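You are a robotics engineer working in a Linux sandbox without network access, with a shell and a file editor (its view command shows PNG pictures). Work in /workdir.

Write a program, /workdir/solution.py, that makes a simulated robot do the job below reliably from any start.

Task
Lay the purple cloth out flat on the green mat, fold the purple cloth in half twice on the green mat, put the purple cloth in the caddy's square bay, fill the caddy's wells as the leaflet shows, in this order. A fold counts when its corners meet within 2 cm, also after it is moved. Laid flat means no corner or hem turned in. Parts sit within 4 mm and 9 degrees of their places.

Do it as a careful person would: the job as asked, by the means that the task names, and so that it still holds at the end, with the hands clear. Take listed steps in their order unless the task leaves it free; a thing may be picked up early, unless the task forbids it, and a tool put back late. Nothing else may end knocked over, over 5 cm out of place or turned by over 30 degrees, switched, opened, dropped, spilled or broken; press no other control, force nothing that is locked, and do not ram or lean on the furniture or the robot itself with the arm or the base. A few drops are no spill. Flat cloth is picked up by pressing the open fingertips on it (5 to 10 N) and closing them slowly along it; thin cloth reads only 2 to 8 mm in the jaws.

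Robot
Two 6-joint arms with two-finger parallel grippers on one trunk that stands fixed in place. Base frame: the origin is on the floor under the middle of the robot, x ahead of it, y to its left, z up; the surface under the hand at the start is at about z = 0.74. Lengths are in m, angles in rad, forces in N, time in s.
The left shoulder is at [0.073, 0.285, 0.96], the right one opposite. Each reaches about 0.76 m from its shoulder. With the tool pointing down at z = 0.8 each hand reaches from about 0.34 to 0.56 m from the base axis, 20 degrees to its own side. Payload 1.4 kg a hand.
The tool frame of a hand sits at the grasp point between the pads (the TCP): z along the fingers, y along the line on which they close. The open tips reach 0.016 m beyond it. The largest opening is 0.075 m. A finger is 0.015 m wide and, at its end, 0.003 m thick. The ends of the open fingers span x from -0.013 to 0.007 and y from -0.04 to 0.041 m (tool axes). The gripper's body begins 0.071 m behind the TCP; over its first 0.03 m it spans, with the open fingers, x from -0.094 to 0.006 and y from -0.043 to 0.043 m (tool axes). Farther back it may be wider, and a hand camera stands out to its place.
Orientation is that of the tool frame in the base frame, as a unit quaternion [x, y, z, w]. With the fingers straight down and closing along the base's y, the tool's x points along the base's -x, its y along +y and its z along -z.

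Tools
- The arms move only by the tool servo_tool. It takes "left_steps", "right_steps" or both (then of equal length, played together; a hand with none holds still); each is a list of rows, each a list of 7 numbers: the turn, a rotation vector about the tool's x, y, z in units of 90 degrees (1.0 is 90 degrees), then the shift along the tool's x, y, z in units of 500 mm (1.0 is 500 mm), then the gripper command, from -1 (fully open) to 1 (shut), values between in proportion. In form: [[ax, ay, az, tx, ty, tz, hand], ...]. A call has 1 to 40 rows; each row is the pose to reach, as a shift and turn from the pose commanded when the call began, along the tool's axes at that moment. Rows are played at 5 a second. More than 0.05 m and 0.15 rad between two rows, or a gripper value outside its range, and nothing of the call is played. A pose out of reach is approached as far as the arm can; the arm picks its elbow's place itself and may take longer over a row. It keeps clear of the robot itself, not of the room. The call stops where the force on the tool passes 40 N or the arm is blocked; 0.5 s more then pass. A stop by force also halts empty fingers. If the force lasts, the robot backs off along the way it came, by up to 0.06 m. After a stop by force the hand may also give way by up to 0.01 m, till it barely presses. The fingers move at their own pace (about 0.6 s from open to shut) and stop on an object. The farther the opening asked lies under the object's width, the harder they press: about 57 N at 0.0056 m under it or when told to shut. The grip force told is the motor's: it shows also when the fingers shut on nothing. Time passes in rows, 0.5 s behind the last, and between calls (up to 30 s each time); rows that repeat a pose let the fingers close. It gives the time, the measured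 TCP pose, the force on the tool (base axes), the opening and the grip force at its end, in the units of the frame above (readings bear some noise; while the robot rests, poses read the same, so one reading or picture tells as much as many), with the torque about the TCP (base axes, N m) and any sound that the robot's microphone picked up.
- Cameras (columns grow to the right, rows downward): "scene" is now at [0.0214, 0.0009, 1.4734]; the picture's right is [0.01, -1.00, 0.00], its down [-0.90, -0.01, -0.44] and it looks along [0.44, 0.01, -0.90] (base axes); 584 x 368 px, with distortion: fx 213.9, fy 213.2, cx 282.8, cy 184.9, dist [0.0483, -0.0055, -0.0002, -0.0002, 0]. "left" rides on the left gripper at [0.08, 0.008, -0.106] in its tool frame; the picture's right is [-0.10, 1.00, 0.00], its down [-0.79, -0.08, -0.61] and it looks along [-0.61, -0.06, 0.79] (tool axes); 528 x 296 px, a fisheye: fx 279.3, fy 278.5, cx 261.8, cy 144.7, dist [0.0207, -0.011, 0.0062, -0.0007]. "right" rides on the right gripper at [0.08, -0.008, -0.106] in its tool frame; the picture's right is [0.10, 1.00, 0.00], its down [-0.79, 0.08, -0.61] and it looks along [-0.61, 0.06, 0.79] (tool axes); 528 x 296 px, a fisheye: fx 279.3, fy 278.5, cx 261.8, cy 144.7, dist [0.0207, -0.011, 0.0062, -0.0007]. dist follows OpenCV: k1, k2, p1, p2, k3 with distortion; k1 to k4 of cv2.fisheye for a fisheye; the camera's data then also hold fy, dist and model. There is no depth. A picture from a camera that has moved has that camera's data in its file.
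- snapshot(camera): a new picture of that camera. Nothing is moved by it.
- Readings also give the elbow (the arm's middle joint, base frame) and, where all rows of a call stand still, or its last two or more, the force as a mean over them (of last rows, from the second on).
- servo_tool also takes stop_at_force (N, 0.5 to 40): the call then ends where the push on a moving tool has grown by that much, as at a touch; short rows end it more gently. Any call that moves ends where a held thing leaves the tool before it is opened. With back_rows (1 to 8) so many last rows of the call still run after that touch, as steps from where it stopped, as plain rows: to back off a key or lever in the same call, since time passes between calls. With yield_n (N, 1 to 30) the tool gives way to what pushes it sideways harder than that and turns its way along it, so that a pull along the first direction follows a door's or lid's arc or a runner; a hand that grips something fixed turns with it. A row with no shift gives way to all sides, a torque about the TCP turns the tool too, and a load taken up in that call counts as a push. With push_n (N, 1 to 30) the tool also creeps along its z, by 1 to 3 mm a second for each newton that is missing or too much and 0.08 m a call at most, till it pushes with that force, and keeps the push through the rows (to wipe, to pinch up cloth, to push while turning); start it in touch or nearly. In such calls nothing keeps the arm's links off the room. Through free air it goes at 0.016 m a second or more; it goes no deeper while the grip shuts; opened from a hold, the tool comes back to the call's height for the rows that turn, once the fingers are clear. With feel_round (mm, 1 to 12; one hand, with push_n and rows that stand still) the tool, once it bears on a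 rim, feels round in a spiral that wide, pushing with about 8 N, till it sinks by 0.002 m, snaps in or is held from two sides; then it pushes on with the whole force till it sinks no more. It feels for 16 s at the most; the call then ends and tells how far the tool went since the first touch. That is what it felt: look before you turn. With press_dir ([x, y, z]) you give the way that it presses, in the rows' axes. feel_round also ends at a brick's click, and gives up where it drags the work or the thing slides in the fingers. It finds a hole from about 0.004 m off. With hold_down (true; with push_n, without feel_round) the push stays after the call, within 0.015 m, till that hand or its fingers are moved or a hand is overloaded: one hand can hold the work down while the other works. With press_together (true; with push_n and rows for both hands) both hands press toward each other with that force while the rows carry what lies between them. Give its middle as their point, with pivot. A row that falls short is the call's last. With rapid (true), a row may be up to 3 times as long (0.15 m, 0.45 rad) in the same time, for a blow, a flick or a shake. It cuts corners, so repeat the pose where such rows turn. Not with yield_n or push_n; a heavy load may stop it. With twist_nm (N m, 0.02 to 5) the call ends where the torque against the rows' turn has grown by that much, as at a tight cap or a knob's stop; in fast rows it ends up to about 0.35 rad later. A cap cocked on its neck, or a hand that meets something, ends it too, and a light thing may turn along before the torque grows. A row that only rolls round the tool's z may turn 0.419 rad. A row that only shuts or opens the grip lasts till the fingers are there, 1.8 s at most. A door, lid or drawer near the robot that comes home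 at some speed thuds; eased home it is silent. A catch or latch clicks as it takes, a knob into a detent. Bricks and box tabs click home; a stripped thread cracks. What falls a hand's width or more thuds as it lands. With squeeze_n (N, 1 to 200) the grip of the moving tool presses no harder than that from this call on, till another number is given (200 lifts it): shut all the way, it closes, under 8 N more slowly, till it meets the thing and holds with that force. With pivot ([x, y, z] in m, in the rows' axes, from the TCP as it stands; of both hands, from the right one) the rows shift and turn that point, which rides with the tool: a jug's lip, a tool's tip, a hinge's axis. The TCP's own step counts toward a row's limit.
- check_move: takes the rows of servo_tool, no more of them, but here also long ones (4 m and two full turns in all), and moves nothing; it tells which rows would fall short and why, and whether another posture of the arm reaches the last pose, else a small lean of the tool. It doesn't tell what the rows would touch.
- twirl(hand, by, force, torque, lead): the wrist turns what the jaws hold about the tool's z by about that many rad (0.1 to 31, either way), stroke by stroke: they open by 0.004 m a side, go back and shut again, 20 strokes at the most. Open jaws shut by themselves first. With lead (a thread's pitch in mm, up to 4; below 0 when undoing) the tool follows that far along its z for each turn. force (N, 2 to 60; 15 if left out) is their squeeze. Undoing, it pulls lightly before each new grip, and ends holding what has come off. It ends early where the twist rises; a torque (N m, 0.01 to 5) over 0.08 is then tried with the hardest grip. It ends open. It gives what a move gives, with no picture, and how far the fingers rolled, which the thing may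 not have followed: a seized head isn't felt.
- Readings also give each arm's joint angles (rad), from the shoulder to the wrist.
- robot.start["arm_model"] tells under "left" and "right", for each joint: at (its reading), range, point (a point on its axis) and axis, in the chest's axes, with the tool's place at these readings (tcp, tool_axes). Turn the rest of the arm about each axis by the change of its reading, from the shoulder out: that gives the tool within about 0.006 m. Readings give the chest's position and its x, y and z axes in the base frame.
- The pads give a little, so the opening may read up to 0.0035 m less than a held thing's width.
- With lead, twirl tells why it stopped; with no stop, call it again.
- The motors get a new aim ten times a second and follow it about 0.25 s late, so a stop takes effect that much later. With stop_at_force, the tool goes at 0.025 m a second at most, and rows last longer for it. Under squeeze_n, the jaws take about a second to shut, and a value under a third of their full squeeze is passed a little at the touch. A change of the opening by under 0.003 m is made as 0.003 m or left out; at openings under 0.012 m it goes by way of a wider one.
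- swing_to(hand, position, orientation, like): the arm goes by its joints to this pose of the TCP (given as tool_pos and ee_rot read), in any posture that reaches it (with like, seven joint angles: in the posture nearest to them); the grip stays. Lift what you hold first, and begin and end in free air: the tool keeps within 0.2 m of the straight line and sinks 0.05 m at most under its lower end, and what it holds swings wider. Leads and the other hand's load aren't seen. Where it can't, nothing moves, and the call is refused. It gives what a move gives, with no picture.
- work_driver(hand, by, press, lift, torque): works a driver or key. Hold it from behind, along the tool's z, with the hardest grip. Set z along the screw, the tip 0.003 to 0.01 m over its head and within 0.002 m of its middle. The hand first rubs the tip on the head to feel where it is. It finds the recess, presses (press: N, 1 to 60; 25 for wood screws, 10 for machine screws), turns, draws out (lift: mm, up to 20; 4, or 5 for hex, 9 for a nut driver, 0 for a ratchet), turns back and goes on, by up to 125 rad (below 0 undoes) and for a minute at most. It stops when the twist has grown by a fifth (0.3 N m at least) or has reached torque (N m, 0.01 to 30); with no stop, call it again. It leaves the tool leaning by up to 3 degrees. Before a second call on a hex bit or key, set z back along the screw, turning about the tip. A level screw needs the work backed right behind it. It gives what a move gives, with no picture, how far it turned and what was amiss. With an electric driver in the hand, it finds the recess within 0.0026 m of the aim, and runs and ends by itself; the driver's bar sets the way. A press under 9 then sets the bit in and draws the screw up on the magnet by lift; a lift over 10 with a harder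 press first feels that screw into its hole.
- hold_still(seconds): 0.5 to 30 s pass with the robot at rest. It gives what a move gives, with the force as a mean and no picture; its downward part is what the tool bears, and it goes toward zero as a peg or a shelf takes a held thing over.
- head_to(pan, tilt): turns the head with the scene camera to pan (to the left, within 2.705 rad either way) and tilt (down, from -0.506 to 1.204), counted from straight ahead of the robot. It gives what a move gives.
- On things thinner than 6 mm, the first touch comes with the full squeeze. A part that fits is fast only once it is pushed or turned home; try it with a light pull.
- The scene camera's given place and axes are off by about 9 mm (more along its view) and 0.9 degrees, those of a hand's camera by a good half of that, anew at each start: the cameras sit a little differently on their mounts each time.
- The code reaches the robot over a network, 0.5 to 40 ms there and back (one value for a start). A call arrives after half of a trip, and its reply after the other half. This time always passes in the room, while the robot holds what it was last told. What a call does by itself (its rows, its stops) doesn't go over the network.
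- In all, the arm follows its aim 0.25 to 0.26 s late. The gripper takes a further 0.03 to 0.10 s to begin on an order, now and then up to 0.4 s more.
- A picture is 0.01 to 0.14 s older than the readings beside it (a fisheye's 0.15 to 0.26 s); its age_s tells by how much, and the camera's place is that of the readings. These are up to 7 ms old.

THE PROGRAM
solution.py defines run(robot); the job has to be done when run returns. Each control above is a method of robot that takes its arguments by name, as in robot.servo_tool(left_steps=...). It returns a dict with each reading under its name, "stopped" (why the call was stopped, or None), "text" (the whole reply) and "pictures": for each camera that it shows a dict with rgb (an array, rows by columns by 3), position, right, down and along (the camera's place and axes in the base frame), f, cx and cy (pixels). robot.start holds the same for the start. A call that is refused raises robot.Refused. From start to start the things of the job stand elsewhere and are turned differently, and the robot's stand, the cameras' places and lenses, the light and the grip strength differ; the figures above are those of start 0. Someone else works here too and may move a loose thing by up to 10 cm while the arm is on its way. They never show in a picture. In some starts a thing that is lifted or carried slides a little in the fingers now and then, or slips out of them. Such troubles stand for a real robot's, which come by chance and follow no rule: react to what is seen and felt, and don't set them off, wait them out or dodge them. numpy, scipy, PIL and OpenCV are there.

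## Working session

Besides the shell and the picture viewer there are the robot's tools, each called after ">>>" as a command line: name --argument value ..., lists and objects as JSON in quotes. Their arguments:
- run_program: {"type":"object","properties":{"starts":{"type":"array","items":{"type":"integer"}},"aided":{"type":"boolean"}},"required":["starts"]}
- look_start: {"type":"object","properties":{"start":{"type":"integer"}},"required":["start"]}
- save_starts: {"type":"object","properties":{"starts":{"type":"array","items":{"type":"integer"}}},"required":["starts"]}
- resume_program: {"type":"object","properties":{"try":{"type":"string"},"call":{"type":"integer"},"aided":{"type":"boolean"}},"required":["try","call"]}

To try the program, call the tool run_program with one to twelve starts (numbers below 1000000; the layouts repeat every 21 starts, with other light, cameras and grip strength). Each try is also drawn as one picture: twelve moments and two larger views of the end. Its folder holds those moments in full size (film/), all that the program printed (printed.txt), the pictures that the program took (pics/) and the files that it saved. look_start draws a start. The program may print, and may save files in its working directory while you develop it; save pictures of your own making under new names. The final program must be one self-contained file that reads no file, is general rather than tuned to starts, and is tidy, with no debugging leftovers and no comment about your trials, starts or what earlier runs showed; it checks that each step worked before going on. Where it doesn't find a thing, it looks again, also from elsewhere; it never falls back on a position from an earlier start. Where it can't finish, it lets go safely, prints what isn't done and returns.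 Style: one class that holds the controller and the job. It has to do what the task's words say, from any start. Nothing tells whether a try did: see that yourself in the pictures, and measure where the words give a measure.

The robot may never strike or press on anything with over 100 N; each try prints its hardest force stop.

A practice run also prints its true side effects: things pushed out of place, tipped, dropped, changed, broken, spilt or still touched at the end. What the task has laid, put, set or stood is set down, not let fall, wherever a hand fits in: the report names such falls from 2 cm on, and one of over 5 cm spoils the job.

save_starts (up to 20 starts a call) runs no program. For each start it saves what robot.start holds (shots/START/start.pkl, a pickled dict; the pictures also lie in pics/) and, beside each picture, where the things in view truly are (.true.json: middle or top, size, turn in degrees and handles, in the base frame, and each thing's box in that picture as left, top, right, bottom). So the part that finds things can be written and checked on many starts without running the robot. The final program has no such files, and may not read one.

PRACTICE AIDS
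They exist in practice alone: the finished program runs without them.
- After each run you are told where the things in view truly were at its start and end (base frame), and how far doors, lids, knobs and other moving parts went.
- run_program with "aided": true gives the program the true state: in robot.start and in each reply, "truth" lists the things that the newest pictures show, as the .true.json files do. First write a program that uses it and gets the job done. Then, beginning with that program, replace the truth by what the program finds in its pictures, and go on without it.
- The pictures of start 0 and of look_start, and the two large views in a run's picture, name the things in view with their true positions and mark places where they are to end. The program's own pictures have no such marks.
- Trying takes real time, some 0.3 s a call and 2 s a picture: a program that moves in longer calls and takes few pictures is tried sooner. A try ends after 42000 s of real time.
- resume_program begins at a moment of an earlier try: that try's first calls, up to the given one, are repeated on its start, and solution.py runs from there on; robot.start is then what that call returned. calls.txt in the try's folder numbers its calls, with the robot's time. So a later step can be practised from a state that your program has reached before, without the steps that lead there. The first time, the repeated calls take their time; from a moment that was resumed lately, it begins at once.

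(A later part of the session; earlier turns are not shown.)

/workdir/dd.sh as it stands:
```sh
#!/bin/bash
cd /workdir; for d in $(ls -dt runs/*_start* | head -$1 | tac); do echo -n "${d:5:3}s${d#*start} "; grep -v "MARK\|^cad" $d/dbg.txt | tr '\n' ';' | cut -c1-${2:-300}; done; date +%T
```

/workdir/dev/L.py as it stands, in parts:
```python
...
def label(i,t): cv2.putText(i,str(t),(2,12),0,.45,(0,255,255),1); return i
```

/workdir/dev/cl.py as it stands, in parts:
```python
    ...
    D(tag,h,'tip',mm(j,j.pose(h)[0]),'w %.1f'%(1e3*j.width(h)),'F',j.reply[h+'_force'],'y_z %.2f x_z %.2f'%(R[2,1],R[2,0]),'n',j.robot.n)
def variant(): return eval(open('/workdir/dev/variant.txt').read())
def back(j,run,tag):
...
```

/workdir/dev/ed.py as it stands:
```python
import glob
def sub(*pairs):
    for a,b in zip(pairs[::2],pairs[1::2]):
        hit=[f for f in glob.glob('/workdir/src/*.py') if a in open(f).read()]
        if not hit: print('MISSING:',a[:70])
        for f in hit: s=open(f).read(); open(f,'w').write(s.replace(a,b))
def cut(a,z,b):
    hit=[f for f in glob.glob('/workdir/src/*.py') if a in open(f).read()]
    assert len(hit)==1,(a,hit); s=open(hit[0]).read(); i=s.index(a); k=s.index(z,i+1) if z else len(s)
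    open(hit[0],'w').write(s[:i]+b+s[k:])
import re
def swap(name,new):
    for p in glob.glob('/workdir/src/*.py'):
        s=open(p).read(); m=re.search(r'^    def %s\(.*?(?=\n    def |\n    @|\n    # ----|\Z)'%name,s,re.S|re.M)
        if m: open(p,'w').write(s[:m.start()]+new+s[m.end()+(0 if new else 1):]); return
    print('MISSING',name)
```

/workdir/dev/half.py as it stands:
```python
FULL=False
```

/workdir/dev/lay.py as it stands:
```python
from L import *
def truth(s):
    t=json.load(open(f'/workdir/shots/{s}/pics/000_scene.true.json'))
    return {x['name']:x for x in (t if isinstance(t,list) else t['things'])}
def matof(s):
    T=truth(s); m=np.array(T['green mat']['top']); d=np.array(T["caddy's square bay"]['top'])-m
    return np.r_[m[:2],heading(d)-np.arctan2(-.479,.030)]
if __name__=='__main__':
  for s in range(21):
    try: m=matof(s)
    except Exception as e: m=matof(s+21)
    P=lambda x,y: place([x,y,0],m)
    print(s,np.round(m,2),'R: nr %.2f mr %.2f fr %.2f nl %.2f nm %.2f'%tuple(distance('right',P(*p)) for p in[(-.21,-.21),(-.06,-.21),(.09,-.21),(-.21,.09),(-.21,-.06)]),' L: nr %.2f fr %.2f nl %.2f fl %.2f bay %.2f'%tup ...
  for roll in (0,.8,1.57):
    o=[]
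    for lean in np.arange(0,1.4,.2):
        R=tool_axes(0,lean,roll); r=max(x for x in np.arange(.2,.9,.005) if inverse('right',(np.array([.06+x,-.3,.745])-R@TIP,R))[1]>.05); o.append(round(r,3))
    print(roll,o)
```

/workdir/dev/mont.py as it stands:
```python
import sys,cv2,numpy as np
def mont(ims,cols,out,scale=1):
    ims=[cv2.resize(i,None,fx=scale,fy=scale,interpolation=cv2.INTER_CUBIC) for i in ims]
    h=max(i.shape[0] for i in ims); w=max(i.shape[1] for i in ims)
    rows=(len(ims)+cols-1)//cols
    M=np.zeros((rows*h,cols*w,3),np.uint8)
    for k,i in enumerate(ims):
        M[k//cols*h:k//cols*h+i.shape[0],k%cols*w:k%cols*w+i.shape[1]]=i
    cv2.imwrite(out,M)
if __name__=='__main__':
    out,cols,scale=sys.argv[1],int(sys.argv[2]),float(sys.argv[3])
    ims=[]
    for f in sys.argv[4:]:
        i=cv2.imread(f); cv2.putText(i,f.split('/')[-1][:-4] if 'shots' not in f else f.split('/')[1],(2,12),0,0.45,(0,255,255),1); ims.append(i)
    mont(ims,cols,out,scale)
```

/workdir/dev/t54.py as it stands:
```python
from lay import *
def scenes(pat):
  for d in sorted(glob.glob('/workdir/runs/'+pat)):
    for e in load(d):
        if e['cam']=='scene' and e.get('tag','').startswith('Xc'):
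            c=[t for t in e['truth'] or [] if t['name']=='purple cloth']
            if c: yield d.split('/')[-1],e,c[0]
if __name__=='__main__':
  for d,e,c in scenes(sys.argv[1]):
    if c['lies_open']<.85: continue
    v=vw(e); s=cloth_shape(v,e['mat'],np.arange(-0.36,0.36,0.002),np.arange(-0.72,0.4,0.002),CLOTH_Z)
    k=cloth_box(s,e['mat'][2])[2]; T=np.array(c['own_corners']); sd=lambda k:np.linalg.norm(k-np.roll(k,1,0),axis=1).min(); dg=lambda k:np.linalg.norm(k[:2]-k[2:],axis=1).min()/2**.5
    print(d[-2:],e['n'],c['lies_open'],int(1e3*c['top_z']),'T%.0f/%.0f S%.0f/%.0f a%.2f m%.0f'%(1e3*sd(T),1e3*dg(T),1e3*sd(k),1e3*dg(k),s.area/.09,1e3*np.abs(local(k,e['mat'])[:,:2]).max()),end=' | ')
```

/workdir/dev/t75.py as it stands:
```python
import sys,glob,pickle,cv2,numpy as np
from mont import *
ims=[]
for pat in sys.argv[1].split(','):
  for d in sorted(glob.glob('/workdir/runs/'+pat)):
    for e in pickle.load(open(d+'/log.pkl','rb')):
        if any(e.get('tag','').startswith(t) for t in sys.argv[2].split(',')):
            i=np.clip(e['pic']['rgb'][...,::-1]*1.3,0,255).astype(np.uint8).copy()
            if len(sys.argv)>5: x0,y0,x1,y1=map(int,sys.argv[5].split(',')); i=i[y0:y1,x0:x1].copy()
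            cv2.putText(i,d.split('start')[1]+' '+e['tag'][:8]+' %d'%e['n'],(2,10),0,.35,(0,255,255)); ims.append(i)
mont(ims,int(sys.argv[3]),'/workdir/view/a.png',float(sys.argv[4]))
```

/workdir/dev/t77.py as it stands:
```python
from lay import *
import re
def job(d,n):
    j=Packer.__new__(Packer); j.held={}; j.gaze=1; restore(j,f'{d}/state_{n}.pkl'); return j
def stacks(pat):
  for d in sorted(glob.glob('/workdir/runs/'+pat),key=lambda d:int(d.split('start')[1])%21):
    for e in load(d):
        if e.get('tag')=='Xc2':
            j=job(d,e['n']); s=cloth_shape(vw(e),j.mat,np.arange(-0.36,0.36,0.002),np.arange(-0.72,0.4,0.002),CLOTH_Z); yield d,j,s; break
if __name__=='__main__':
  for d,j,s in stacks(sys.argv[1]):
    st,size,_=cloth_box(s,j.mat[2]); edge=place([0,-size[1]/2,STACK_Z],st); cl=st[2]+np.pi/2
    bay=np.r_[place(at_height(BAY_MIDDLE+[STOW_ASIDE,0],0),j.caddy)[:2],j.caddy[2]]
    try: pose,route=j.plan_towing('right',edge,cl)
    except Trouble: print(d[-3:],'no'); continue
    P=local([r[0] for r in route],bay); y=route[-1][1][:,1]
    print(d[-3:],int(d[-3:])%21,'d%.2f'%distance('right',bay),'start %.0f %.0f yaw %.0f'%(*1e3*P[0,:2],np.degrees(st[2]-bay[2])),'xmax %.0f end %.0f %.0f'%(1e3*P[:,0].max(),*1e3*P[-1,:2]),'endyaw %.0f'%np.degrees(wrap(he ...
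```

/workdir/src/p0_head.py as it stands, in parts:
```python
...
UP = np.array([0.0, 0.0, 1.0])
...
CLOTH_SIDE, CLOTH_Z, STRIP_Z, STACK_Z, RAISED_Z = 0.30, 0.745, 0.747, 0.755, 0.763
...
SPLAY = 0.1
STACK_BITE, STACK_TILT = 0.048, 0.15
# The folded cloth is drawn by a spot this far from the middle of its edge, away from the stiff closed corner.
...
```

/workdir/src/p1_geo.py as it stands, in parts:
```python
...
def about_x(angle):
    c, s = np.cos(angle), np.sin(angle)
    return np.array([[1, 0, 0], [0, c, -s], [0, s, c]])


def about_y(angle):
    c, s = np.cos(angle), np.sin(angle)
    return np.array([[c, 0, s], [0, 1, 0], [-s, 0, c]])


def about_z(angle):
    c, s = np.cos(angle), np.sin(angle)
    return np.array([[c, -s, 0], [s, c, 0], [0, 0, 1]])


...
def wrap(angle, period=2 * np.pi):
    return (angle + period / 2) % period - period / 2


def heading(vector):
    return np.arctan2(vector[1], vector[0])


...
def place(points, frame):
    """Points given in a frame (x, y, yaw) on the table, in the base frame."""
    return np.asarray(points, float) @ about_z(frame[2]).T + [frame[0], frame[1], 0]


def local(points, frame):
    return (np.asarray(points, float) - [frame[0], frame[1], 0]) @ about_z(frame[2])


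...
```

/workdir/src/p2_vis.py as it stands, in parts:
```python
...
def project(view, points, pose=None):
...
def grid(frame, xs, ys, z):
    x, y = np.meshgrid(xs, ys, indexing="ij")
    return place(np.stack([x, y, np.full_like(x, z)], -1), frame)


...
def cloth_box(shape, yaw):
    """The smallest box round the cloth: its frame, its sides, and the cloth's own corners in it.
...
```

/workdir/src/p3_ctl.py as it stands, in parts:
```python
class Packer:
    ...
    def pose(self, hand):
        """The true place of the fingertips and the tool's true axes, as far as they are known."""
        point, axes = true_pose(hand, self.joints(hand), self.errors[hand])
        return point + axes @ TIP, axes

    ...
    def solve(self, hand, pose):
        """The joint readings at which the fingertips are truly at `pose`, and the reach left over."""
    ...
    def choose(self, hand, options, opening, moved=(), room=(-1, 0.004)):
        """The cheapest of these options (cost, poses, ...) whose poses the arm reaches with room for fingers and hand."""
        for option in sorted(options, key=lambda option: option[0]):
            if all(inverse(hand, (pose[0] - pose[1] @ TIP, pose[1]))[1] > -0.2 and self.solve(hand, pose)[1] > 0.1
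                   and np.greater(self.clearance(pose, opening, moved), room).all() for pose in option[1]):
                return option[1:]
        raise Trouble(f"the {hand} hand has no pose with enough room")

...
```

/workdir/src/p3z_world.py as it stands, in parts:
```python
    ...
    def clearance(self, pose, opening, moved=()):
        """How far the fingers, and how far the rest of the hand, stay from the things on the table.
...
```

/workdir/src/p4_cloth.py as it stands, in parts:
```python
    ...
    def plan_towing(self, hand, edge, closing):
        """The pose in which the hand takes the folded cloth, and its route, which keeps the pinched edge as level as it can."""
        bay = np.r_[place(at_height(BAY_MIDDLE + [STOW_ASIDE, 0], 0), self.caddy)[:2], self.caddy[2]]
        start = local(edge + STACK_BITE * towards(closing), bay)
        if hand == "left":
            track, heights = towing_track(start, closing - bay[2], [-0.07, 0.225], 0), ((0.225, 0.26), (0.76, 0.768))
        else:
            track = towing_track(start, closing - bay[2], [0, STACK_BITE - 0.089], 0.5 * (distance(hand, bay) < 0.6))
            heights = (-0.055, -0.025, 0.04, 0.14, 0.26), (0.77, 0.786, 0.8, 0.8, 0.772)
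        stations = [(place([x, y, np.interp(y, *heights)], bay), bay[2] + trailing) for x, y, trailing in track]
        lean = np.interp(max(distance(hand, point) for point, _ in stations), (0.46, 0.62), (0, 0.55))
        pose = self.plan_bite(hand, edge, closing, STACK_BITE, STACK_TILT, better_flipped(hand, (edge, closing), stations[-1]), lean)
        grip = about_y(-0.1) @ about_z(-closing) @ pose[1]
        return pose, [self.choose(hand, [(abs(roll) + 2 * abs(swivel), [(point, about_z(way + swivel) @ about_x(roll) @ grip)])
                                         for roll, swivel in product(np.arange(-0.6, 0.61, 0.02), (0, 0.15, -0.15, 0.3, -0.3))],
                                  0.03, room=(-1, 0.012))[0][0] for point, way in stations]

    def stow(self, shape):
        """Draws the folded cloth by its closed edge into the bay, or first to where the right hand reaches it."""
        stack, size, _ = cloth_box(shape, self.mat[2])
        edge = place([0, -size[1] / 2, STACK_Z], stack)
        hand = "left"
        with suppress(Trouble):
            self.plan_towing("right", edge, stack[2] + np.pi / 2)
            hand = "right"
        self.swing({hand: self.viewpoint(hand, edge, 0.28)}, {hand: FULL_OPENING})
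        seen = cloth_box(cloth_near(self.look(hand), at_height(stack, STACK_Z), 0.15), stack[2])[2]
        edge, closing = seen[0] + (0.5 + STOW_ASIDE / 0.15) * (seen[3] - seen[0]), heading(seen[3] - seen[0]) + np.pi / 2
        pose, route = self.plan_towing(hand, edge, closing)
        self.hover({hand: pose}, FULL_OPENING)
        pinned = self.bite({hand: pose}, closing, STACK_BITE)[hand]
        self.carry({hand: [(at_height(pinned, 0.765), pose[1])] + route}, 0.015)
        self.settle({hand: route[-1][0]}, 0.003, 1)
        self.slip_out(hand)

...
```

```bash
cd /workdir && cat > /tmp/e.py <<'E'
import sys; sys.path.insert(0,'/workdir/dev')
from ed import *
sub("STACK_BITE, STACK_TILT = 0.048, 0.15","STACK_BITE, STACK_TILT = 0.028, 0.15",
"[0, STACK_BITE - 0.089]","[0, -0.054]",
"""        grip = about_y(-0.1) @ about_z(-closing) @ pose[1]
        return pose, [self.choose(hand, [(abs(roll) + 2 * abs(swivel), [(point, about_z(way + swivel) @ about_x(roll) @ grip)])
                                         for roll, swivel in product(np.arange(-0.6, 0.61, 0.02), (0, 0.15, -0.15, 0.3, -0.3))],
                                  0.03, room=(-1, 0.012))[0][0] for point, way in stations]
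""","""        grips = [(abs(roll) + tilt + 5 * abs(swivel), about_z(swivel) @ about_x(roll) @ about_y(-tilt) @ about_z(-closing) @ pose[1])
                 for roll, tilt, swivel in product(np.arange(-0.8, 0.81, 0.04), (0.1, 0.25, 0.4, 0.55), (0, 0.15, -0.15, 0.3, -0.3))]
        return pose, [self.choose(hand, [(cost, [(point, about_z(way) @ grip)]) for cost, grip in grips], 0.03, room=(-1, 0.012))[0][0]
                      for point, way in stations]
""")
E
python3 /tmp/e.py; sed -i "s/'lean %.2f %.2f'%(np.arccos(-pose\[1\]\[2,2\]),max(np.arccos(-r\[1\]\[2,2\]) for r in route))/'lean %.2f %.2f'%(np.arccos(-pose[1][2,2]),np.arccos(-route[-1][1][2,2])),'sw0 %.0f'%np.degrees(wrap(heading(pose[1][:,1])-cl,np.pi)),'tilt %.2f'%abs(y[2])/" dev/t77.py; cd dev && python3 t77.py '15[89]_*' | cut -d' ' -f1-3,14-
```

```text
105 0 d0.46 endyaw 0 lean 0.38 0.43 sw0 0 tilt 0.25
106 1 d0.47 endyaw 0 lean 0.38 0.43 sw0 0 tilt 0.25
108 3 d0.54 endyaw 1 lean 0.76 0.67 sw0 0 tilt 0.25
109 4 d0.48 endyaw 5 lean 0.76 0.48 sw0 9 tilt 0.28
111 6 d0.42 endyaw 0 lean 0.33 0.39 sw0 0 tilt 0.25
112 7 d0.56 endyaw 1 lean 0.57 0.60 sw0 0 tilt 0.25
113 8 d0.48 endyaw -3 lean 0.81 0.49 sw0 0 tilt 0.23
114 9 d0.61 endyaw -17 lean 0.57 0.60 sw0 0 tilt 0.25
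117 12 d0.44 endyaw 0 lean 0.33 0.39 sw0 0 tilt 0.25
118 13 d0.54 endyaw 2 lean 0.38 0.53 sw0 0 tilt 0.25
120 15 d0.54 endyaw 6 lean 0.71 0.47 sw0 9 tilt 0.28
122 17 d0.52 endyaw 13 lean 0.76 0.53 sw0 17 tilt 0.33
123 18 d0.44 endyaw 0 lean 0.33 0.39 sw0 0 tilt 0.25
124 no
```

```bash
cd /workdir && cat > /tmp/e.py <<'E'
import sys; sys.path.insert(0,'/workdir/dev')
from ed import *
sub("""        grips = [(abs(roll) + tilt + 5 * abs(swivel), about_z(swivel) @ about_x(roll) @ about_y(-tilt) @ about_z(-closing) @ pose[1])
""","""        square = about_z(-closing - wrap(heading(pose[1][:, 1]) - closing, np.pi)) @ pose[1]
        grips = [(abs(roll) + tilt + 5 * abs(swivel), about_z(swivel) @ about_x(roll) @ about_y(-tilt) @ square)
""")
E
python3 /tmp/e.py; cd dev; cat > /tmp/t.py <<'E'
import sys; sys.path.insert(0,'/workdir/dev')
from t77 import *
for d,j,s in stacks('159_start1[12]4'):
    st,size,_=cloth_box(s,j.mat[2]); edge=place([0,-size[1]/2,STACK_Z],st); cl=st[2]+np.pi/2
    ch=j.choose
    def c2(h,o,*a,**k):
        p=min(o,key=lambda o:o[0])[1][0]; q,m=j.solve(h,p)
        try: r=ch(h,o,*a,**k); c=[x[0] for x in o if x[1] is r[0]][0]
        except Trouble: c=-1; r=([p],)
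        if local(p[0],j.caddy)[1]<.1 or c<0: print(d[-3:],np.round(local(p[0],j.caddy),3),np.round(q,2),'%.2f'%m,np.round(j.clearance(p,.03),3),'cost %.2f'%c)
        return r
    j.choose=c2; j.plan_towing('right',edge,cl)
E
python3 /tmp/t.py
```

```text
114 [-0.008  0.084  0.796] [ 0.38  1.16  0.78  0.69  1.23 -0.05] 0.18 [0.098 0.053] cost 0.10
114 [-0.008  0.058  0.791] [ 0.33  1.21  0.7   0.73  1.21 -0.09] 0.13 [0.074 0.034] cost 0.10
114 [-0.008  0.033  0.784] [ 0.29  1.28  0.58  0.79  1.19 -0.13] 0.07 [0.048 0.018] cost 0.14
114 [-0.008  0.007  0.771] [ 0.24  1.42  0.36  0.89  1.17 -0.17] 0.01 [0.019 0.009] cost 1.60
124 [-0.008  0.083  0.796] [ 0.35  1.43  0.24  0.98  1.23 -0.18] -0.22 [0.097 0.05 ] cost 0.26
124 [-0.008  0.058  0.791] [ 0.31  1.44  0.24  0.99  1.21 -0.22] -0.29 [0.073 0.042] cost 0.30
124 [-0.008  0.032  0.784] [ 0.27  1.45  0.24  0.99  1.2  -0.25] -0.37 [0.047 0.016] cost 1.01
124 [-0.008  0.007  0.771] [ 0.23  1.48  0.24  0.97  1.18 -0.29] -0.46 [ 0.019 -0.002] cost -1.00
```

```bash
cd /workdir && cat > /tmp/e.py <<'E'
import sys; sys.path.insert(0,'/workdir/dev')
from ed import *
cut("        grips = [(abs(roll) + tilt","    def stow(","""        grips = [(abs(roll) + tilt + 25 * lift, lift * UP, about_x(roll) @ about_y(-tilt) @ square)
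                 for roll, tilt, lift in product(np.arange(-0.8, 0.81, 0.04), (0.1, 0.25, 0.4, 0.55), (0, 0.006, 0.012, 0.018))]
        return pose, [self.choose(hand, [(cost, [(point + lift, about_z(way) @ axes)]) for cost, lift, axes in grips],
                                  0.03, room=(-1, 0.008))[0][0] for point, way in stations]

""")
E
python3 /tmp/e.py; cd dev;  python3 t77.py '15[89]_*' | cut -d' ' -f1-3,14- | tr '\n' '|'; cd ..; ./mk.sh dev/cl.py dev/pa.py dev/ca.py dev/half.py dev/e62.py; cat > dev/variant.txt <<'E'
[dict(at=('159_start122',153)),dict(at=('159_start124',161)),dict(at=('159_start113',144))]
E
echo 0 > dev/count.txt
```

```text
105 0 d0.46 endyaw 0 lean 0.38 0.43 sw0 0 tilt 0.25|106 1 d0.47 endyaw 0 lean 0.38 0.43 sw0 0 tilt 0.25|108 3 d0.54 endyaw 2 lean 0.76 0.74 sw0 0 tilt 0.25|109 4 d0.48 endyaw 2 lean 0.76 0.74 sw0 9 tilt 0.25|111 6 d0.42 endyaw 0 lean 0.33 0.39 sw0 0 tilt 0.25|112 7 d0.56 endyaw 1 lean 0.57 0.60 sw0 0 tilt 0.25|113 8 d0.48 endyaw -3 lean 0.81 0.52 sw0 0 tilt 0.23|114 9 d0.61 endyaw 1 lean 0.57 0.67 sw0 0 tilt 0.25|117 12 d0.44 endyaw 0 lean 0.33 0.39 sw0 0 tilt 0.25|118 13 d0.54 endyaw 2 lean 0.38 0.53 sw0 0 tilt 0.25|120 15 d0.54 endyaw 2 lean 0.71 0.74 sw0 9 tilt 0.25|122 17 d0.52 endyaw -2 lean 0.76 0.52 sw0 17 tilt 0.24|123 18 d0.44 endyaw 0 lean 0.33 0.39 sw0 0 tilt 0.25|124 no|
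```

>>> resume_program --try "159_start122" --call 153 --aided true

```text
start 122: the program ran to its end; ended at 323 s after 42 calls; force stops 1, the hardest at 40 N; side effects: none; picture: runs/164_start122/film.png
truly, at the start (base frame, m): purple cloth middle [0.489, 0.094, 0.749], its own corners [[0.573, 0.027, 0.762], [0.317, 0.157, 0.766], [0.371, 0.142, 0.748], [0.659, 0.109, 0.743]], 43% lying open; green mat top [0.574, 0.376, 0.741], turned -97.0 degrees; caddy's square bay top [0.547, -0.103, 0.745], turned -97.0 degrees; wax tin middle [0.394, -0.046, 0.76], turned 115.0 degrees; chrome paste tin middle [0.305, -0.215, 0.76], turned 105.0 degrees; alloy polish bottle middle [0.362, -0.145, 0.782], turned 16.0 degrees; touch-up paint bottle middle [0.297, -0.124, 0.77], turned 53.0 degrees; visor spray bottle middle [0.376, -0.301, 0.785], turned -156.0 degrees; saddle soap bottle middle [0.306, -0.041, 0.78], turned -69.0 degrees; spoke brush middle [0.387, -0.24, 0.777], turned -69.0 degrees; caddy middle [0.54, -0.163, 0.755], turned -97.0 degrees
truly, at the end (base frame, m):
```

>>> resume_program --try "159_start124" --call 161 --aided true

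```text
start 124: the program ran to its end; ended at 296 s after 11 calls; force stops 0; side effects: none; picture: runs/165_start124/film.png
truly, at the start (base frame, m): purple cloth middle [0.477, 0.059, 0.749], its own corners [[0.584, 0.065, 0.762], [0.306, -0.009, 0.766], [0.357, 0.016, 0.748], [0.594, 0.184, 0.743]], 43% lying open; green mat top [0.352, 0.326, 0.741], turned -55.0 degrees; caddy's square bay top [0.651, -0.049, 0.745], turned -55.0 degrees; wax tin middle [0.549, -0.165, 0.76], turned -64.0 degrees; chrome paste tin middle [0.569, -0.356, 0.76], turned 127.0 degrees; alloy polish bottle middle [0.506, -0.255, 0.782], turned -2.0 degrees; touch-up paint bottle middle [0.423, -0.13, 0.77], turned 67.0 degrees; visor spray bottle middle [0.578, -0.227, 0.785], turned 84.0 degrees; saddle soap bottle middle [0.474, -0.201, 0.78], turned 53.0 degrees; spoke brush middle [0.474, -0.079, 0.777], turned 132.0 degrees
truly, at the end (base frame, m):
```

>>> resume_program --try "159_start113" --call 144 --aided true

```text
start 113: the program ran to its end; ended at 323 s after 43 calls; force stops 0; side effects: none; picture: runs/166_start113/film.png
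truly, at the start (base frame, m): purple cloth middle [0.429, 0.107, 0.749], its own corners [[0.517, 0.046, 0.762], [0.253, 0.159, 0.766], [0.308, 0.148, 0.748], [0.598, 0.133, 0.743]], 43% lying open; green mat top [0.495, 0.394, 0.741], turned -93.0 degrees; caddy's square bay top [0.5, -0.085, 0.745], turned -93.0 degrees; wax tin middle [0.306, -0.125, 0.76], turned 164.0 degrees; chrome paste tin middle [0.352, -0.001, 0.76], turned 111.0 degrees; alloy polish bottle middle [0.244, -0.031, 0.782], turned 36.0 degrees; touch-up paint bottle middle [0.243, -0.194, 0.77], turned -21.0 degrees; visor spray bottle middle [0.348, -0.193, 0.785], turned 21.0 degrees; saddle soap bottle middle [0.261, -0.256, 0.78], turned -136.0 degrees; spoke brush middle [0.338, -0.313, 0.777], turned -81.0 degrees; caddy middle [0.496, -0.146, 0.755], turned -93.0 degrees
truly, at the end (base frame, m):
```

```bash
cd /workdir && ./dd.sh 3 400; cat src/p5_parts.py
```

```text
164s122 0;@2 A4/4 B6/5 D-1/6 M8;w8.4 A0/3 B0/0 C0/0 D0/3;towed A-7/14 B-6/-3 D-5/-6;@33 ODD(175 181)0.77 A-2/18 B1/2 D-6/-1 M19;END A-7/14 B-6/-3 D-6/-7;C(-87 50) top 0.796;
165s124 1;@2 A-14/10 B-3/6 D2/11 M17;EXC Trouble('the right hand has no pose with enough room') ['experiment:2189', 'stow2:2167', 'plan_towing:1635', 'choose:836'];
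166s113 2;@2 A-3/8 B3/6 D5/7 M9;w8.3 A0/0 B0/1 C0/0 D0/-2;towed A-5/2 B-3/4 D-1/0;@34 A-9/11 B0/10 D4/7 M14;END A-5/3 B-3/4 D-1/0;C(-79 75) top 0.8;
23:10:57

    # ---- Filling the wells -------------------------------------------------------------
    def plan_hold(self, part, foot, height, lean, play, dips=(0,)):
        """The roomiest pose in which the right hand holds a part that stands at `foot`, and tilts it by one of `dips`."""
        opening, facing, options = 2 * (part.radius + play), bearing("right", foot), []
        moved = {part: (foot, np.eye(3))}
        for swivel, dip in product(np.arange(-1.8, 1.81, 0.15), dips):
            tip, axes = holding_pose(foot, height, facing + swivel, lean)
            q, margin = self.solve("right", (tip, axes))
            if margin > 0.1:
                tilt = turn(dip * np.cross(UP, axes[:, 1]))
                poses = [(tip, axes)] + [(foot + tilt @ (tip - foot) + lift, tilt @ axes)
                                         for lift in (0.012 * UP, 0.035 * UP + 0.008 * towards(facing))]
                fingers, body = np.min([self.clearance(pose, opening, moved) for pose in poses[:2]], 0)
                lacks = np.maximum([abs(swivel), 0.008 - fingers, 0.02 - body, 0.03 - gap_to_robot(poses[0]), 1.0 - q[2]], 0)
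                cost = lacks @ [0.15, 60, 30, 30, 2]
                options.append((cost, poses, cost, dip))
        poses, cost, dip = self.choose("right", options, opening, moved, (0.002, 0.004))
        return SimpleNamespace(cost=cost, pose=poses[0], axes=poses[0][1], side=np.sign(dip) * poses[0][1][:, 1])

    def plan_move(self, part):
        """How the right hand takes a loose part, and how it sets it into its well."""
        heights = [(0, 0.034), (0.2, 0.6 * part.height), (0.6, part.height - 0.005)][:1 if part.profile is TIN else 3]
        grips = sorted((extra + abs(lean - 0.2), height, lean) for extra, height in heights for lean in np.arange(0, 1.01, 0.1))
        least, best = np.inf, None
        for cost, height, lean in grips:
            if cost < least:
                with suppress(Trouble):
                    seating = self.plan_hold(part, self.well(part) + 0.003 * UP, height, lean, 0.004, (DIP, -DIP))
                    taking = self.plan_hold(part, self.poses[part][0], height, lean, 0.01)
                    if cost + taking.cost + seating.cost < least:
                        least, best = cost + taking.cost + seating.cost, (taking, seating)
        if best is None:
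            raise Trouble(f"the hand has no way to move the {part.name}")
        return best

    def spot_part(self, part, views, within, headings, limit):
        """Looks for a loose part round its last place, and refines its pose. Tells whether it was found."""
        pose = self.poses[part]
        for half, step in ((within, 0.004), (0.004, 0.001)):
            spot, steps = spot_under(part, pose), np.arange(-half, half + step / 2, step)
            spots = self.resting(part, grid((*spot[:2], 0), steps, steps, 0).reshape(-1, 3))
            misfits, feet, postures = part_guesses(views, part, spots, headings)
            posture, best = np.unravel_index(misfits.argmin(), misfits.shape)
            pose = feet[posture][best], postures[posture]
            headings = heading(pose[1][:, 2]) + np.arange(-0.2, 0.21, 0.05) if posture else ()
        found = misfits.min() < limit - 0.06 * bool(posture)
        if found:
            self.poses[part] = pose
            if np.linalg.norm(pose[0] - self.well(part)) < 0.004:
                self.seated.append(part)
            elif not posture:
                self.poses[part] = fit_part(views[-1], part, pose, [0.002] * 2 + [1e-4] * 4, 0.003)
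        return found

    def inspect_part(self, part):
        """Looks at a loose part as the hand will come to it and, unless it plainly stands there, from above."""
        hand, (eye, lens), spot, views = "right", self.mount["right"], spot_under(part, self.poses[part]), []
        self.rise(hand, z=0.875)
        if self.stands(part):
            with suppress(Trouble):
                axes = self.plan_move(part)[0].axes
                ray, offset = axes @ lens @ [0, -0.4, 1], axes @ (eye - TIP)
                tip = spot + ray * (0.865 + offset[2] - spot[2]) / ray[2] - offset
                tip[0] += max(SHOULDER_PLATE[1][0] + 0.02 - tip[0] - offset[0], 0) * (tip[1] + offset[1] > SHOULDER_PLATE[0][1])
                self.swing({hand: self.reach(hand, tip, axes)}, {hand: FULL_OPENING})
                views.append(self.look(hand))
                if self.spot_part(part, views, 0.016, (), 0.4):
                    return
        self.swing({hand: self.viewpoint(hand, spot, 0.27, 0.8 * np.sign(self.mat[2] - bearing(hand, spot)), 0.875, 0.25)},
                   {hand: FULL_OPENING})
        if not self.spot_part(part, views + [self.look(hand)], 0.056, np.arange(0, 6.2, 0.3), 0.56):
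            self.lose(part, spot)
            raise Trouble(f"the {part.name} is not where it was seen")

    def stands(self, part):
        return self.poses[part][1][2, 2] > 0.5

    def grasp_part(self, part, tip, axes, play=0.01):
        """Comes down round a part and shuts the fingers, which draws it to their middle."""
        hand, (foot, posture), opening = "right", self.poses[part], 2 * (part.radius + play)
        self.follow({hand: [(at_height(tip, foot[2] + 0.115), axes)]}, openings={hand: opening}, adapt=True)
        self.touch_down({hand: (tip, axes)}, 0, foot[2] + max(part.height * posture[2, 2], part.radius) + 0.012 - tip[2])
        self.settle({hand: tip}, 0.0015, 2)
        self.grip({hand: 0.0}, squeeze_n=200)
        if not part.radius < self.width(hand) + 0.004 < 2 * part.radius + 0.01:
            self.grip({hand: opening})
            self.lose(part, spot_under(part, self.poses[part]))
            raise Trouble(f"the fingers missed the {part.name}")
        tip, axes = self.pose(hand)
        axis = unit(posture[:, 2] @ axes * [1, 0, 1])
        self.held = {part: ((foot - tip) @ axes * [1, 0, 1], about_y(np.arctan2(axis[0], axis[2])))}

    def free_spots(self, part):
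        """The spots on the table that leave most room round a part and are handy for the right arm."""
        spots = self.table_spots(0.025)
        gaps = [gap_to_part(spots, other, pose) for other, pose in self.poses.items() if other is not part]
        gaps += [gap_to_box(local(spots, self.caddy)[:, :2], -CADDY_HALF - [0.1, 0], CADDY_HALF),
                 *(local(spots, self.mat)[:, :2] + [0.26, 0.72]).T]
        strain = np.abs(np.linalg.norm((spots - arm_base("right"))[:, :2], axis=1) - 0.38)
        return spots[np.argsort(strain - 4 * np.minimum(np.min(gaps, 0), 0.09))[:12]]

    def plan_aside(self, part):
        """The poses in which the hand takes a part and stands it on a free spot, or at least lays it there more handily."""
        (foot, posture), spots = self.poses[part], self.free_spots(part)
        slants = (0.2, 0.4, 0.6, 0.8) if self.stands(part) else (0.95, 1.05, 0.85, 1.15, 1.57, 1.35, 1.8, 2.0, 2.2)
        for play, share, slant, side in product((0.01, 0.004), (0.58, 0.85, 0.3), slants, (1, -1)):
            options, lean, opening, height = [], side * slant, 2 * (part.radius + play), max(share * part.height, 0.026)
            sideways = holding_pose(np.zeros(3), height, np.pi * (lean < 0), lean)
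            with suppress(Trouble):
                first = (self.plan_hold(part, foot, height, lean, play).pose if self.stands(part) else
                         compose((foot + 0.002 * UP, lying_axes(heading(posture[:, 2]))), sideways))
                self.choose("right", [(0, [first, (first[0] + 0.06 * UP, first[1])])], opening, {part: (foot, posture)}, (0, 0.004))
                for (cost, spot), swivel in product(enumerate(spots), np.arange(-3, 3.1, 0.3)):
                    angle = bearing("right", spot) + swivel
                    bed = spot + part.radius * UP + part.height / 2 * towards(angle), lying_axes(angle + np.pi)
                    pose = holding_pose(spot, height, angle, lean) if slant < 1.2 else compose(bed, sideways)
                    options.append((0.1 * cost + abs(swivel), [pose, (pose[0] + 0.08 * UP, pose[1])]))
                return first, self.choose("right", options, opening, {part: (foot - UP, posture)}, (0.01, 0.008))[0][0], play
        raise Trouble(f"the hand has no way to set the {part.name} aside")

    def set_aside(self, part):
        """Stands a part that has fallen over, or is in the way, on a free spot of the table."""
        first, last, play = self.plan_aside(part)
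        self.swing({"right": self.reach("right", at_height(first[0], 0.88), first[1])})
        self.grasp_part(part, *first, play)
        self.carry_part(part, [(at_height(first[0], 0.87), first[1])])
        self.swing({"right": self.reach("right", at_height(last[0], 0.9), last[1])})
        self.carry_part(part, [(last[0] + 0.025 * UP, last[1])])
        self.follow({"right": [(last[0] - 0.002 * UP, last[1])]}, 0.005)
        self.release_part(part)

    def held_foot(self, part):
        return compose(self.pose("right"), self.held[part])[0]

    def carrying_pose(self, part, foot, axes, tilt=np.zeros(3)):
        """The pose, with about these axes, that has the held part's foot at `foot` and its top tilted as given."""
        held = self.held[part]
        axes = turn(np.cross(axes @ held[1][:, 2], unit(UP + tilt))) @ axes
        return foot - axes @ held[0], axes

    def carrying_height(self, part, axes):
        """How high the held part's foot has to be for it and the hand to pass over all that is on the way to its well."""
        start, end = self.pose("right"), self.carrying_pose(part, at_height(self.well(part), self.held_foot(part)[2]), axes)
        for lift in np.arange(0.045, 0.12, 0.01):
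            gaps = []
            for share in np.linspace(0, 1, 20):
                pose = nudged(between(start, end, share), np.r_[lift * UP, 0, 0, 0])
                foot, posture = compose(pose, self.held[part])
                gaps += self.clearance(pose, self.width("right"), {part: (foot - UP, posture)})
                gaps += [gap_to_part(foot + part.radius * np.array([towards(angle) for angle in range(19)]), other, there).min()
                         for other, there in self.poses.items() if other is not part]
            if min(gaps) > 0.014:
                break
        return self.held_foot(part)[2] + lift

    def carry_part(self, part, route):
        done = self.follow({"right": route}, 0.015, adapt=True)
        if not done:
            self.reply = self.robot.hold_still(seconds=1.0)
        if self.width("right") < 0.008:
            self.poses[part] = self.resting(part, self.held_foot(part)[None])[0], np.eye(3)
            self.held = {}
            self.lose(part)
            raise Trouble(f"the {part.name} slipped out of the fingers")
        return done

    def release_part(self, part):
        tip, axes = self.pose("right")
        self.poses[part] = compose((tip, axes), self.held.pop(part))
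        self.grip({"right": self.width("right") + 0.01})
        self.follow({"right": [(at_height(tip, self.poses[part][0][2] + part.height + 0.025), axes)]}, 0.015, adapt=True)

    def line_up(self, part, grasp):
        """Looks at the held part and its well together. Gives the well's place as the arm reckons it."""
        view = self.look("right", ("caddy",))
        tool = view.tool[0] + view.tool[1] @ TIP, view.tool[1]
        for other in self.seated:
            if np.linalg.norm(self.well(other) - view.pose[0]) < np.linalg.norm(self.well(part) - view.pose[0]):
                view.hidden = np.maximum(view.hidden, part_mask(view, other, self.poses[other]))
        foot, axes = fit_part(view, part, compose(tool, grasp), [0.002, 0.001, 0.0004, 0.005, 0.005, 1e-4], 0.003)
        self.held[part] = tool[1].T @ (foot - tool[0]), tool[1].T @ axes
        return self.held_foot(part) + self.well(part) - foot

    def dip_part(self, part, well, seating):
        """Dips the tilted part's low edge into the well, which centres it, and rights it on the way down."""
        def pose(offset, height, tilt, across=0.0):
            foot = well + offset * seating.side + across * np.cross(seating.side, UP) + height * UP
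            return self.carrying_pose(part, foot, seating.axes, tilt * seating.side)

        start = pose(-0.0015, 0.024 + DIP * part.radius, DIP)
        self.follow({"right": [start]}, 0.004)
        self.settle({"right": start[0]}, 0.001)
        spirals = [[(radius * np.sin(angle) * 0.7, radius * np.cos(angle)) for angle in np.arange(0, 7, 1.05)] + [(0, 0)]
                   for radius in (0.005, 0.009)]
        for stage, enough in (([(-0.0015, 0.018, DIP), (0.0015, 0.014, DIP), (0.001, 0.009, DIP)], 0.0125),
                              ([(0, 0.005, 0), (0, -0.001, 0)], 0.007)):
            for stations in [stage] + [[(offset, *stage[-1][1:], across) for offset, across in spiral] for spiral in spirals]:
                self.follow({"right": [pose(*station) for station in stations]}, 0.003 if stations is stage else 0.005)
                if self.held_foot(part)[2] - well[2] < enough:
                    break
            else:
                return False
        return True

    def seat_part(self, part):
        """Sets a standing part into its well, or back where it stood if it will not go in."""
        taking, seating = self.plan_move(part)
        self.grasp_part(part, *taking.pose)
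        (tip, axes), well, grasp, high = self.pose("right"), self.well(part), self.held[part], self.carrying_height(part, seating.axes)
        lifted = tip + (high - self.held_foot(part)[2]) * UP, axes
        route = [lifted, self.carrying_pose(part, at_height(well, high), seating.axes)]
        for across in (0, 0.004, -0.004, 0):
            if not self.carry_part(part, route + [self.carrying_pose(part, well + 0.037 * UP, seating.axes, DIP * seating.side)]):
                break
            route, well = [], self.line_up(part, grasp)
            if self.dip_part(part, well + across * np.cross(seating.side, UP), seating):
                self.release_part(part)
                return
        self.rise("right", z=lifted[0][2])
        self.carry_part(part, [lifted, (tip + 0.03 * UP, axes)])
        self.follow({"right": [(tip, axes)]}, 0.005)
        self.release_part(part)
        self.measure_caddy()
        raise Trouble(f"the {part.name} did not go into its well")

    def check_well(self, part):
        """Makes sure that the part that was just let go stands on the floor of its well."""
        self.poses[part] = self.well(part), np.eye(3)
        self.spot_part(part, [self.look("right", ("caddy",))], 0.012, (), 0.56)
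        if part not in self.seated:
            self.lose(part)
            raise Trouble(f"the {part.name} does not stand in its well")

    def slide_caddy(self, shift):
        """Slides the caddy by the tin in its nearest well."""
        hand, tin, holds = "right", next(part for part in PARTS if part.well == 0), []
        self.measure_caddy()
        for lean in np.arange(0, 1.01, 0.1):
            with suppress(Trouble):
                hold = self.plan_hold(tin, self.well(tin), 0.0375, lean, 0.006)
                holds.append((hold.cost + lean, [hold.pose, (hold.pose[0] + shift + 0.03 * unit(shift), hold.axes)]))
        tip, axes = self.choose(hand, holds, FULL_OPENING, room=(-1, -1))[0][0]
        self.hover({hand: (tip, axes)}, FULL_OPENING, rise=0.09)
        self.look(hand, ("caddy",))
        self.grasp_part(tin, tip, axes, 0.006)
        self.seated.remove(tin)
        for _ in range(18):
            left = (tip + shift - self.pose(hand)[0]) @ unit(shift)
            if left < 0.004 or np.linalg.norm(self.reply[hand + "_force"]) > 28 or self.width(hand) < tin.radius:
                break
            goal = tip + shift - max(left - 0.015, 0) * unit(shift) + 0.003 * UP
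            self.play({hand: self.command[hand] + np.outer([0.3, 0.6, 0.9], self.solve(hand, (goal, axes))[0] - self.joints(hand))})
        self.play({hand: np.linspace(self.command[hand], self.joints(hand), 4)[1:]})
        self.caddy[:2] += (self.held_foot(tin) - self.well(tin))[:2]
        self.release_part(tin)
        self.measure_caddy()
        self.hover({hand: (tip + shift, self.reach(hand, tip + shift, tool_axes(bearing(hand, tip), 0.2))[1])}, FULL_OPENING, rise=0.1)
        self.check_well(tin)

    def room_before_caddy(self):
        """How far the caddy can be drawn towards the robot, and the loose part that stops it."""
        front = outline(np.c_[CADDY_HALF * [[-1, -1.1], [-1, 1.1]], [0.75, 0.75]], 0.004, closed=False)[0]
        for room, part in product(np.arange(0, 0.12, 0.002), self.loose()):
            if gap_to_part(place(front - [room, 0, 0], self.caddy), part, self.poses[part]).min() < 0.01 + 0.15 * room:
                break
        return room, part

    def advance(self, part):
        """Takes the next step towards seating a part; a well at the arm's limit is first drawn nearer."""
        excess = distance("right", self.well(part)) - (0.62 if part.profile is TIN else 0.65)
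        room, nearest = self.room_before_caddy()
        far = excess > 0.025 and any(other.well == 0 for other in self.seated)
        if far and room > excess - 0.015:
            self.slide_caddy(-min(room, excess) * towards(self.caddy[2]))
            return
        part = nearest if far else part
        self.inspect_part(part)
        if part in self.seated:
            return
        if far or not self.stands(part):
            self.set_aside(part)
        else:
            self.seat_part(part)
            self.check_well(part)

    def fill_wells(self):
        """Seats the parts step by step as the leaflet shows; within a step, the one with the nearer well first."""
        tries, home = [], at_height(self.caddy, 0)
        while self.loose():
            self.survey_table()
            part = min(self.loose(), key=lambda part: (part.step, tries.count(part) // 3, distance("right", self.well(part))))
            if tries.count(part) > 11:
                raise Trouble(f"the {part.name} could not be put into its well")
            tries.append(part)
            try:
                self.advance(part)
            except Trouble as trouble:
                print(f"Trying again, as {trouble}.")
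        for _ in range(3):
            shift = home - at_height(self.caddy, 0)
            if np.linalg.norm(shift) > 0.035:
                self.slide_caddy(shift - 0.02 * unit(shift))
```

```bash
cd /workdir && python3 dev/t75.py '161_*,164_*,166_*' XBay,stow2 4 0.6; grep -v MARK runs/164*/dbg.txt | head -3; grep -i "force" runs/164*/calls.txt | cut -c1-200| head -3;  python3 /tmp/t.py | tail -4
```

```text
0
@2 A4/4 B6/5 D-1/6 M8
w8.4 A0/3 B0/0 C0/0 D0/3
124 [-0.008  0.083  0.796] [ 0.35  1.43  0.24  0.98  1.23 -0.18] -0.22 [0.097 0.05 ] cost 0.26
124 [-0.008  0.058  0.791] [ 0.31  1.44  0.24  0.99  1.21 -0.22] -0.29 [0.073 0.042] cost 0.30
124 [-0.008  0.032  0.784] [ 0.27  1.45  0.24  0.99  1.2  -0.25] -0.37 [0.047 0.016] cost 0.49
124 [-0.008  0.007  0.771] [ 0.23  1.48  0.24  0.97  1.18 -0.29] -0.46 [ 0.019 -0.002] cost -1.00
```

View /workdir/view/a.png

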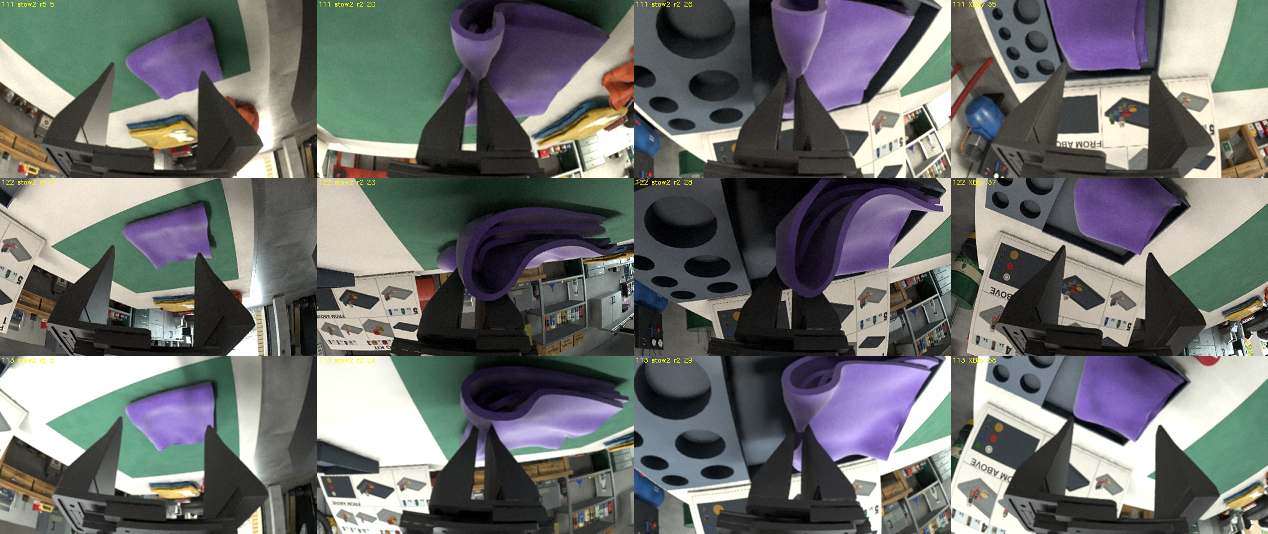

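```bash
cd /workdir && cat > dev/t78.py <<'E'
from t54 import *
ims=[]
for pat in sys.argv[1].split(','):
  last={}
  for d,e,c in scenes(pat):
    if local(np.array(c['own_corners']),e['caddy'])[:,1].mean()<.22: last.setdefault(d,(e,c))
  for d,(e,c) in last.items():
    v=vw(e); P=project(v,grid(e['caddy'],np.arange(.13,-.13,-.0013),np.arange(.19,-.07,-.0013),.765)).astype(np.float32)
    i=cv2.remap(np.clip(bgr(e['pic']['rgb'])*1.4,0,255).astype(np.uint8),P[...,0],P[...,1],cv2.INTER_CUBIC)
    ims.append(label(i,d[:3]+' '+d[-3:]+' %.3f'%c['top_z']))
mont(ims,int(sys.argv[2]),'/workdir/view/a.png',float(sys.argv[3]))
E
python3 dev/t78.py '159_start1[012]4,159_start108,159_start11[238],161_*,164_*,166_*' 9 0.7
```

```text
(no output)
```

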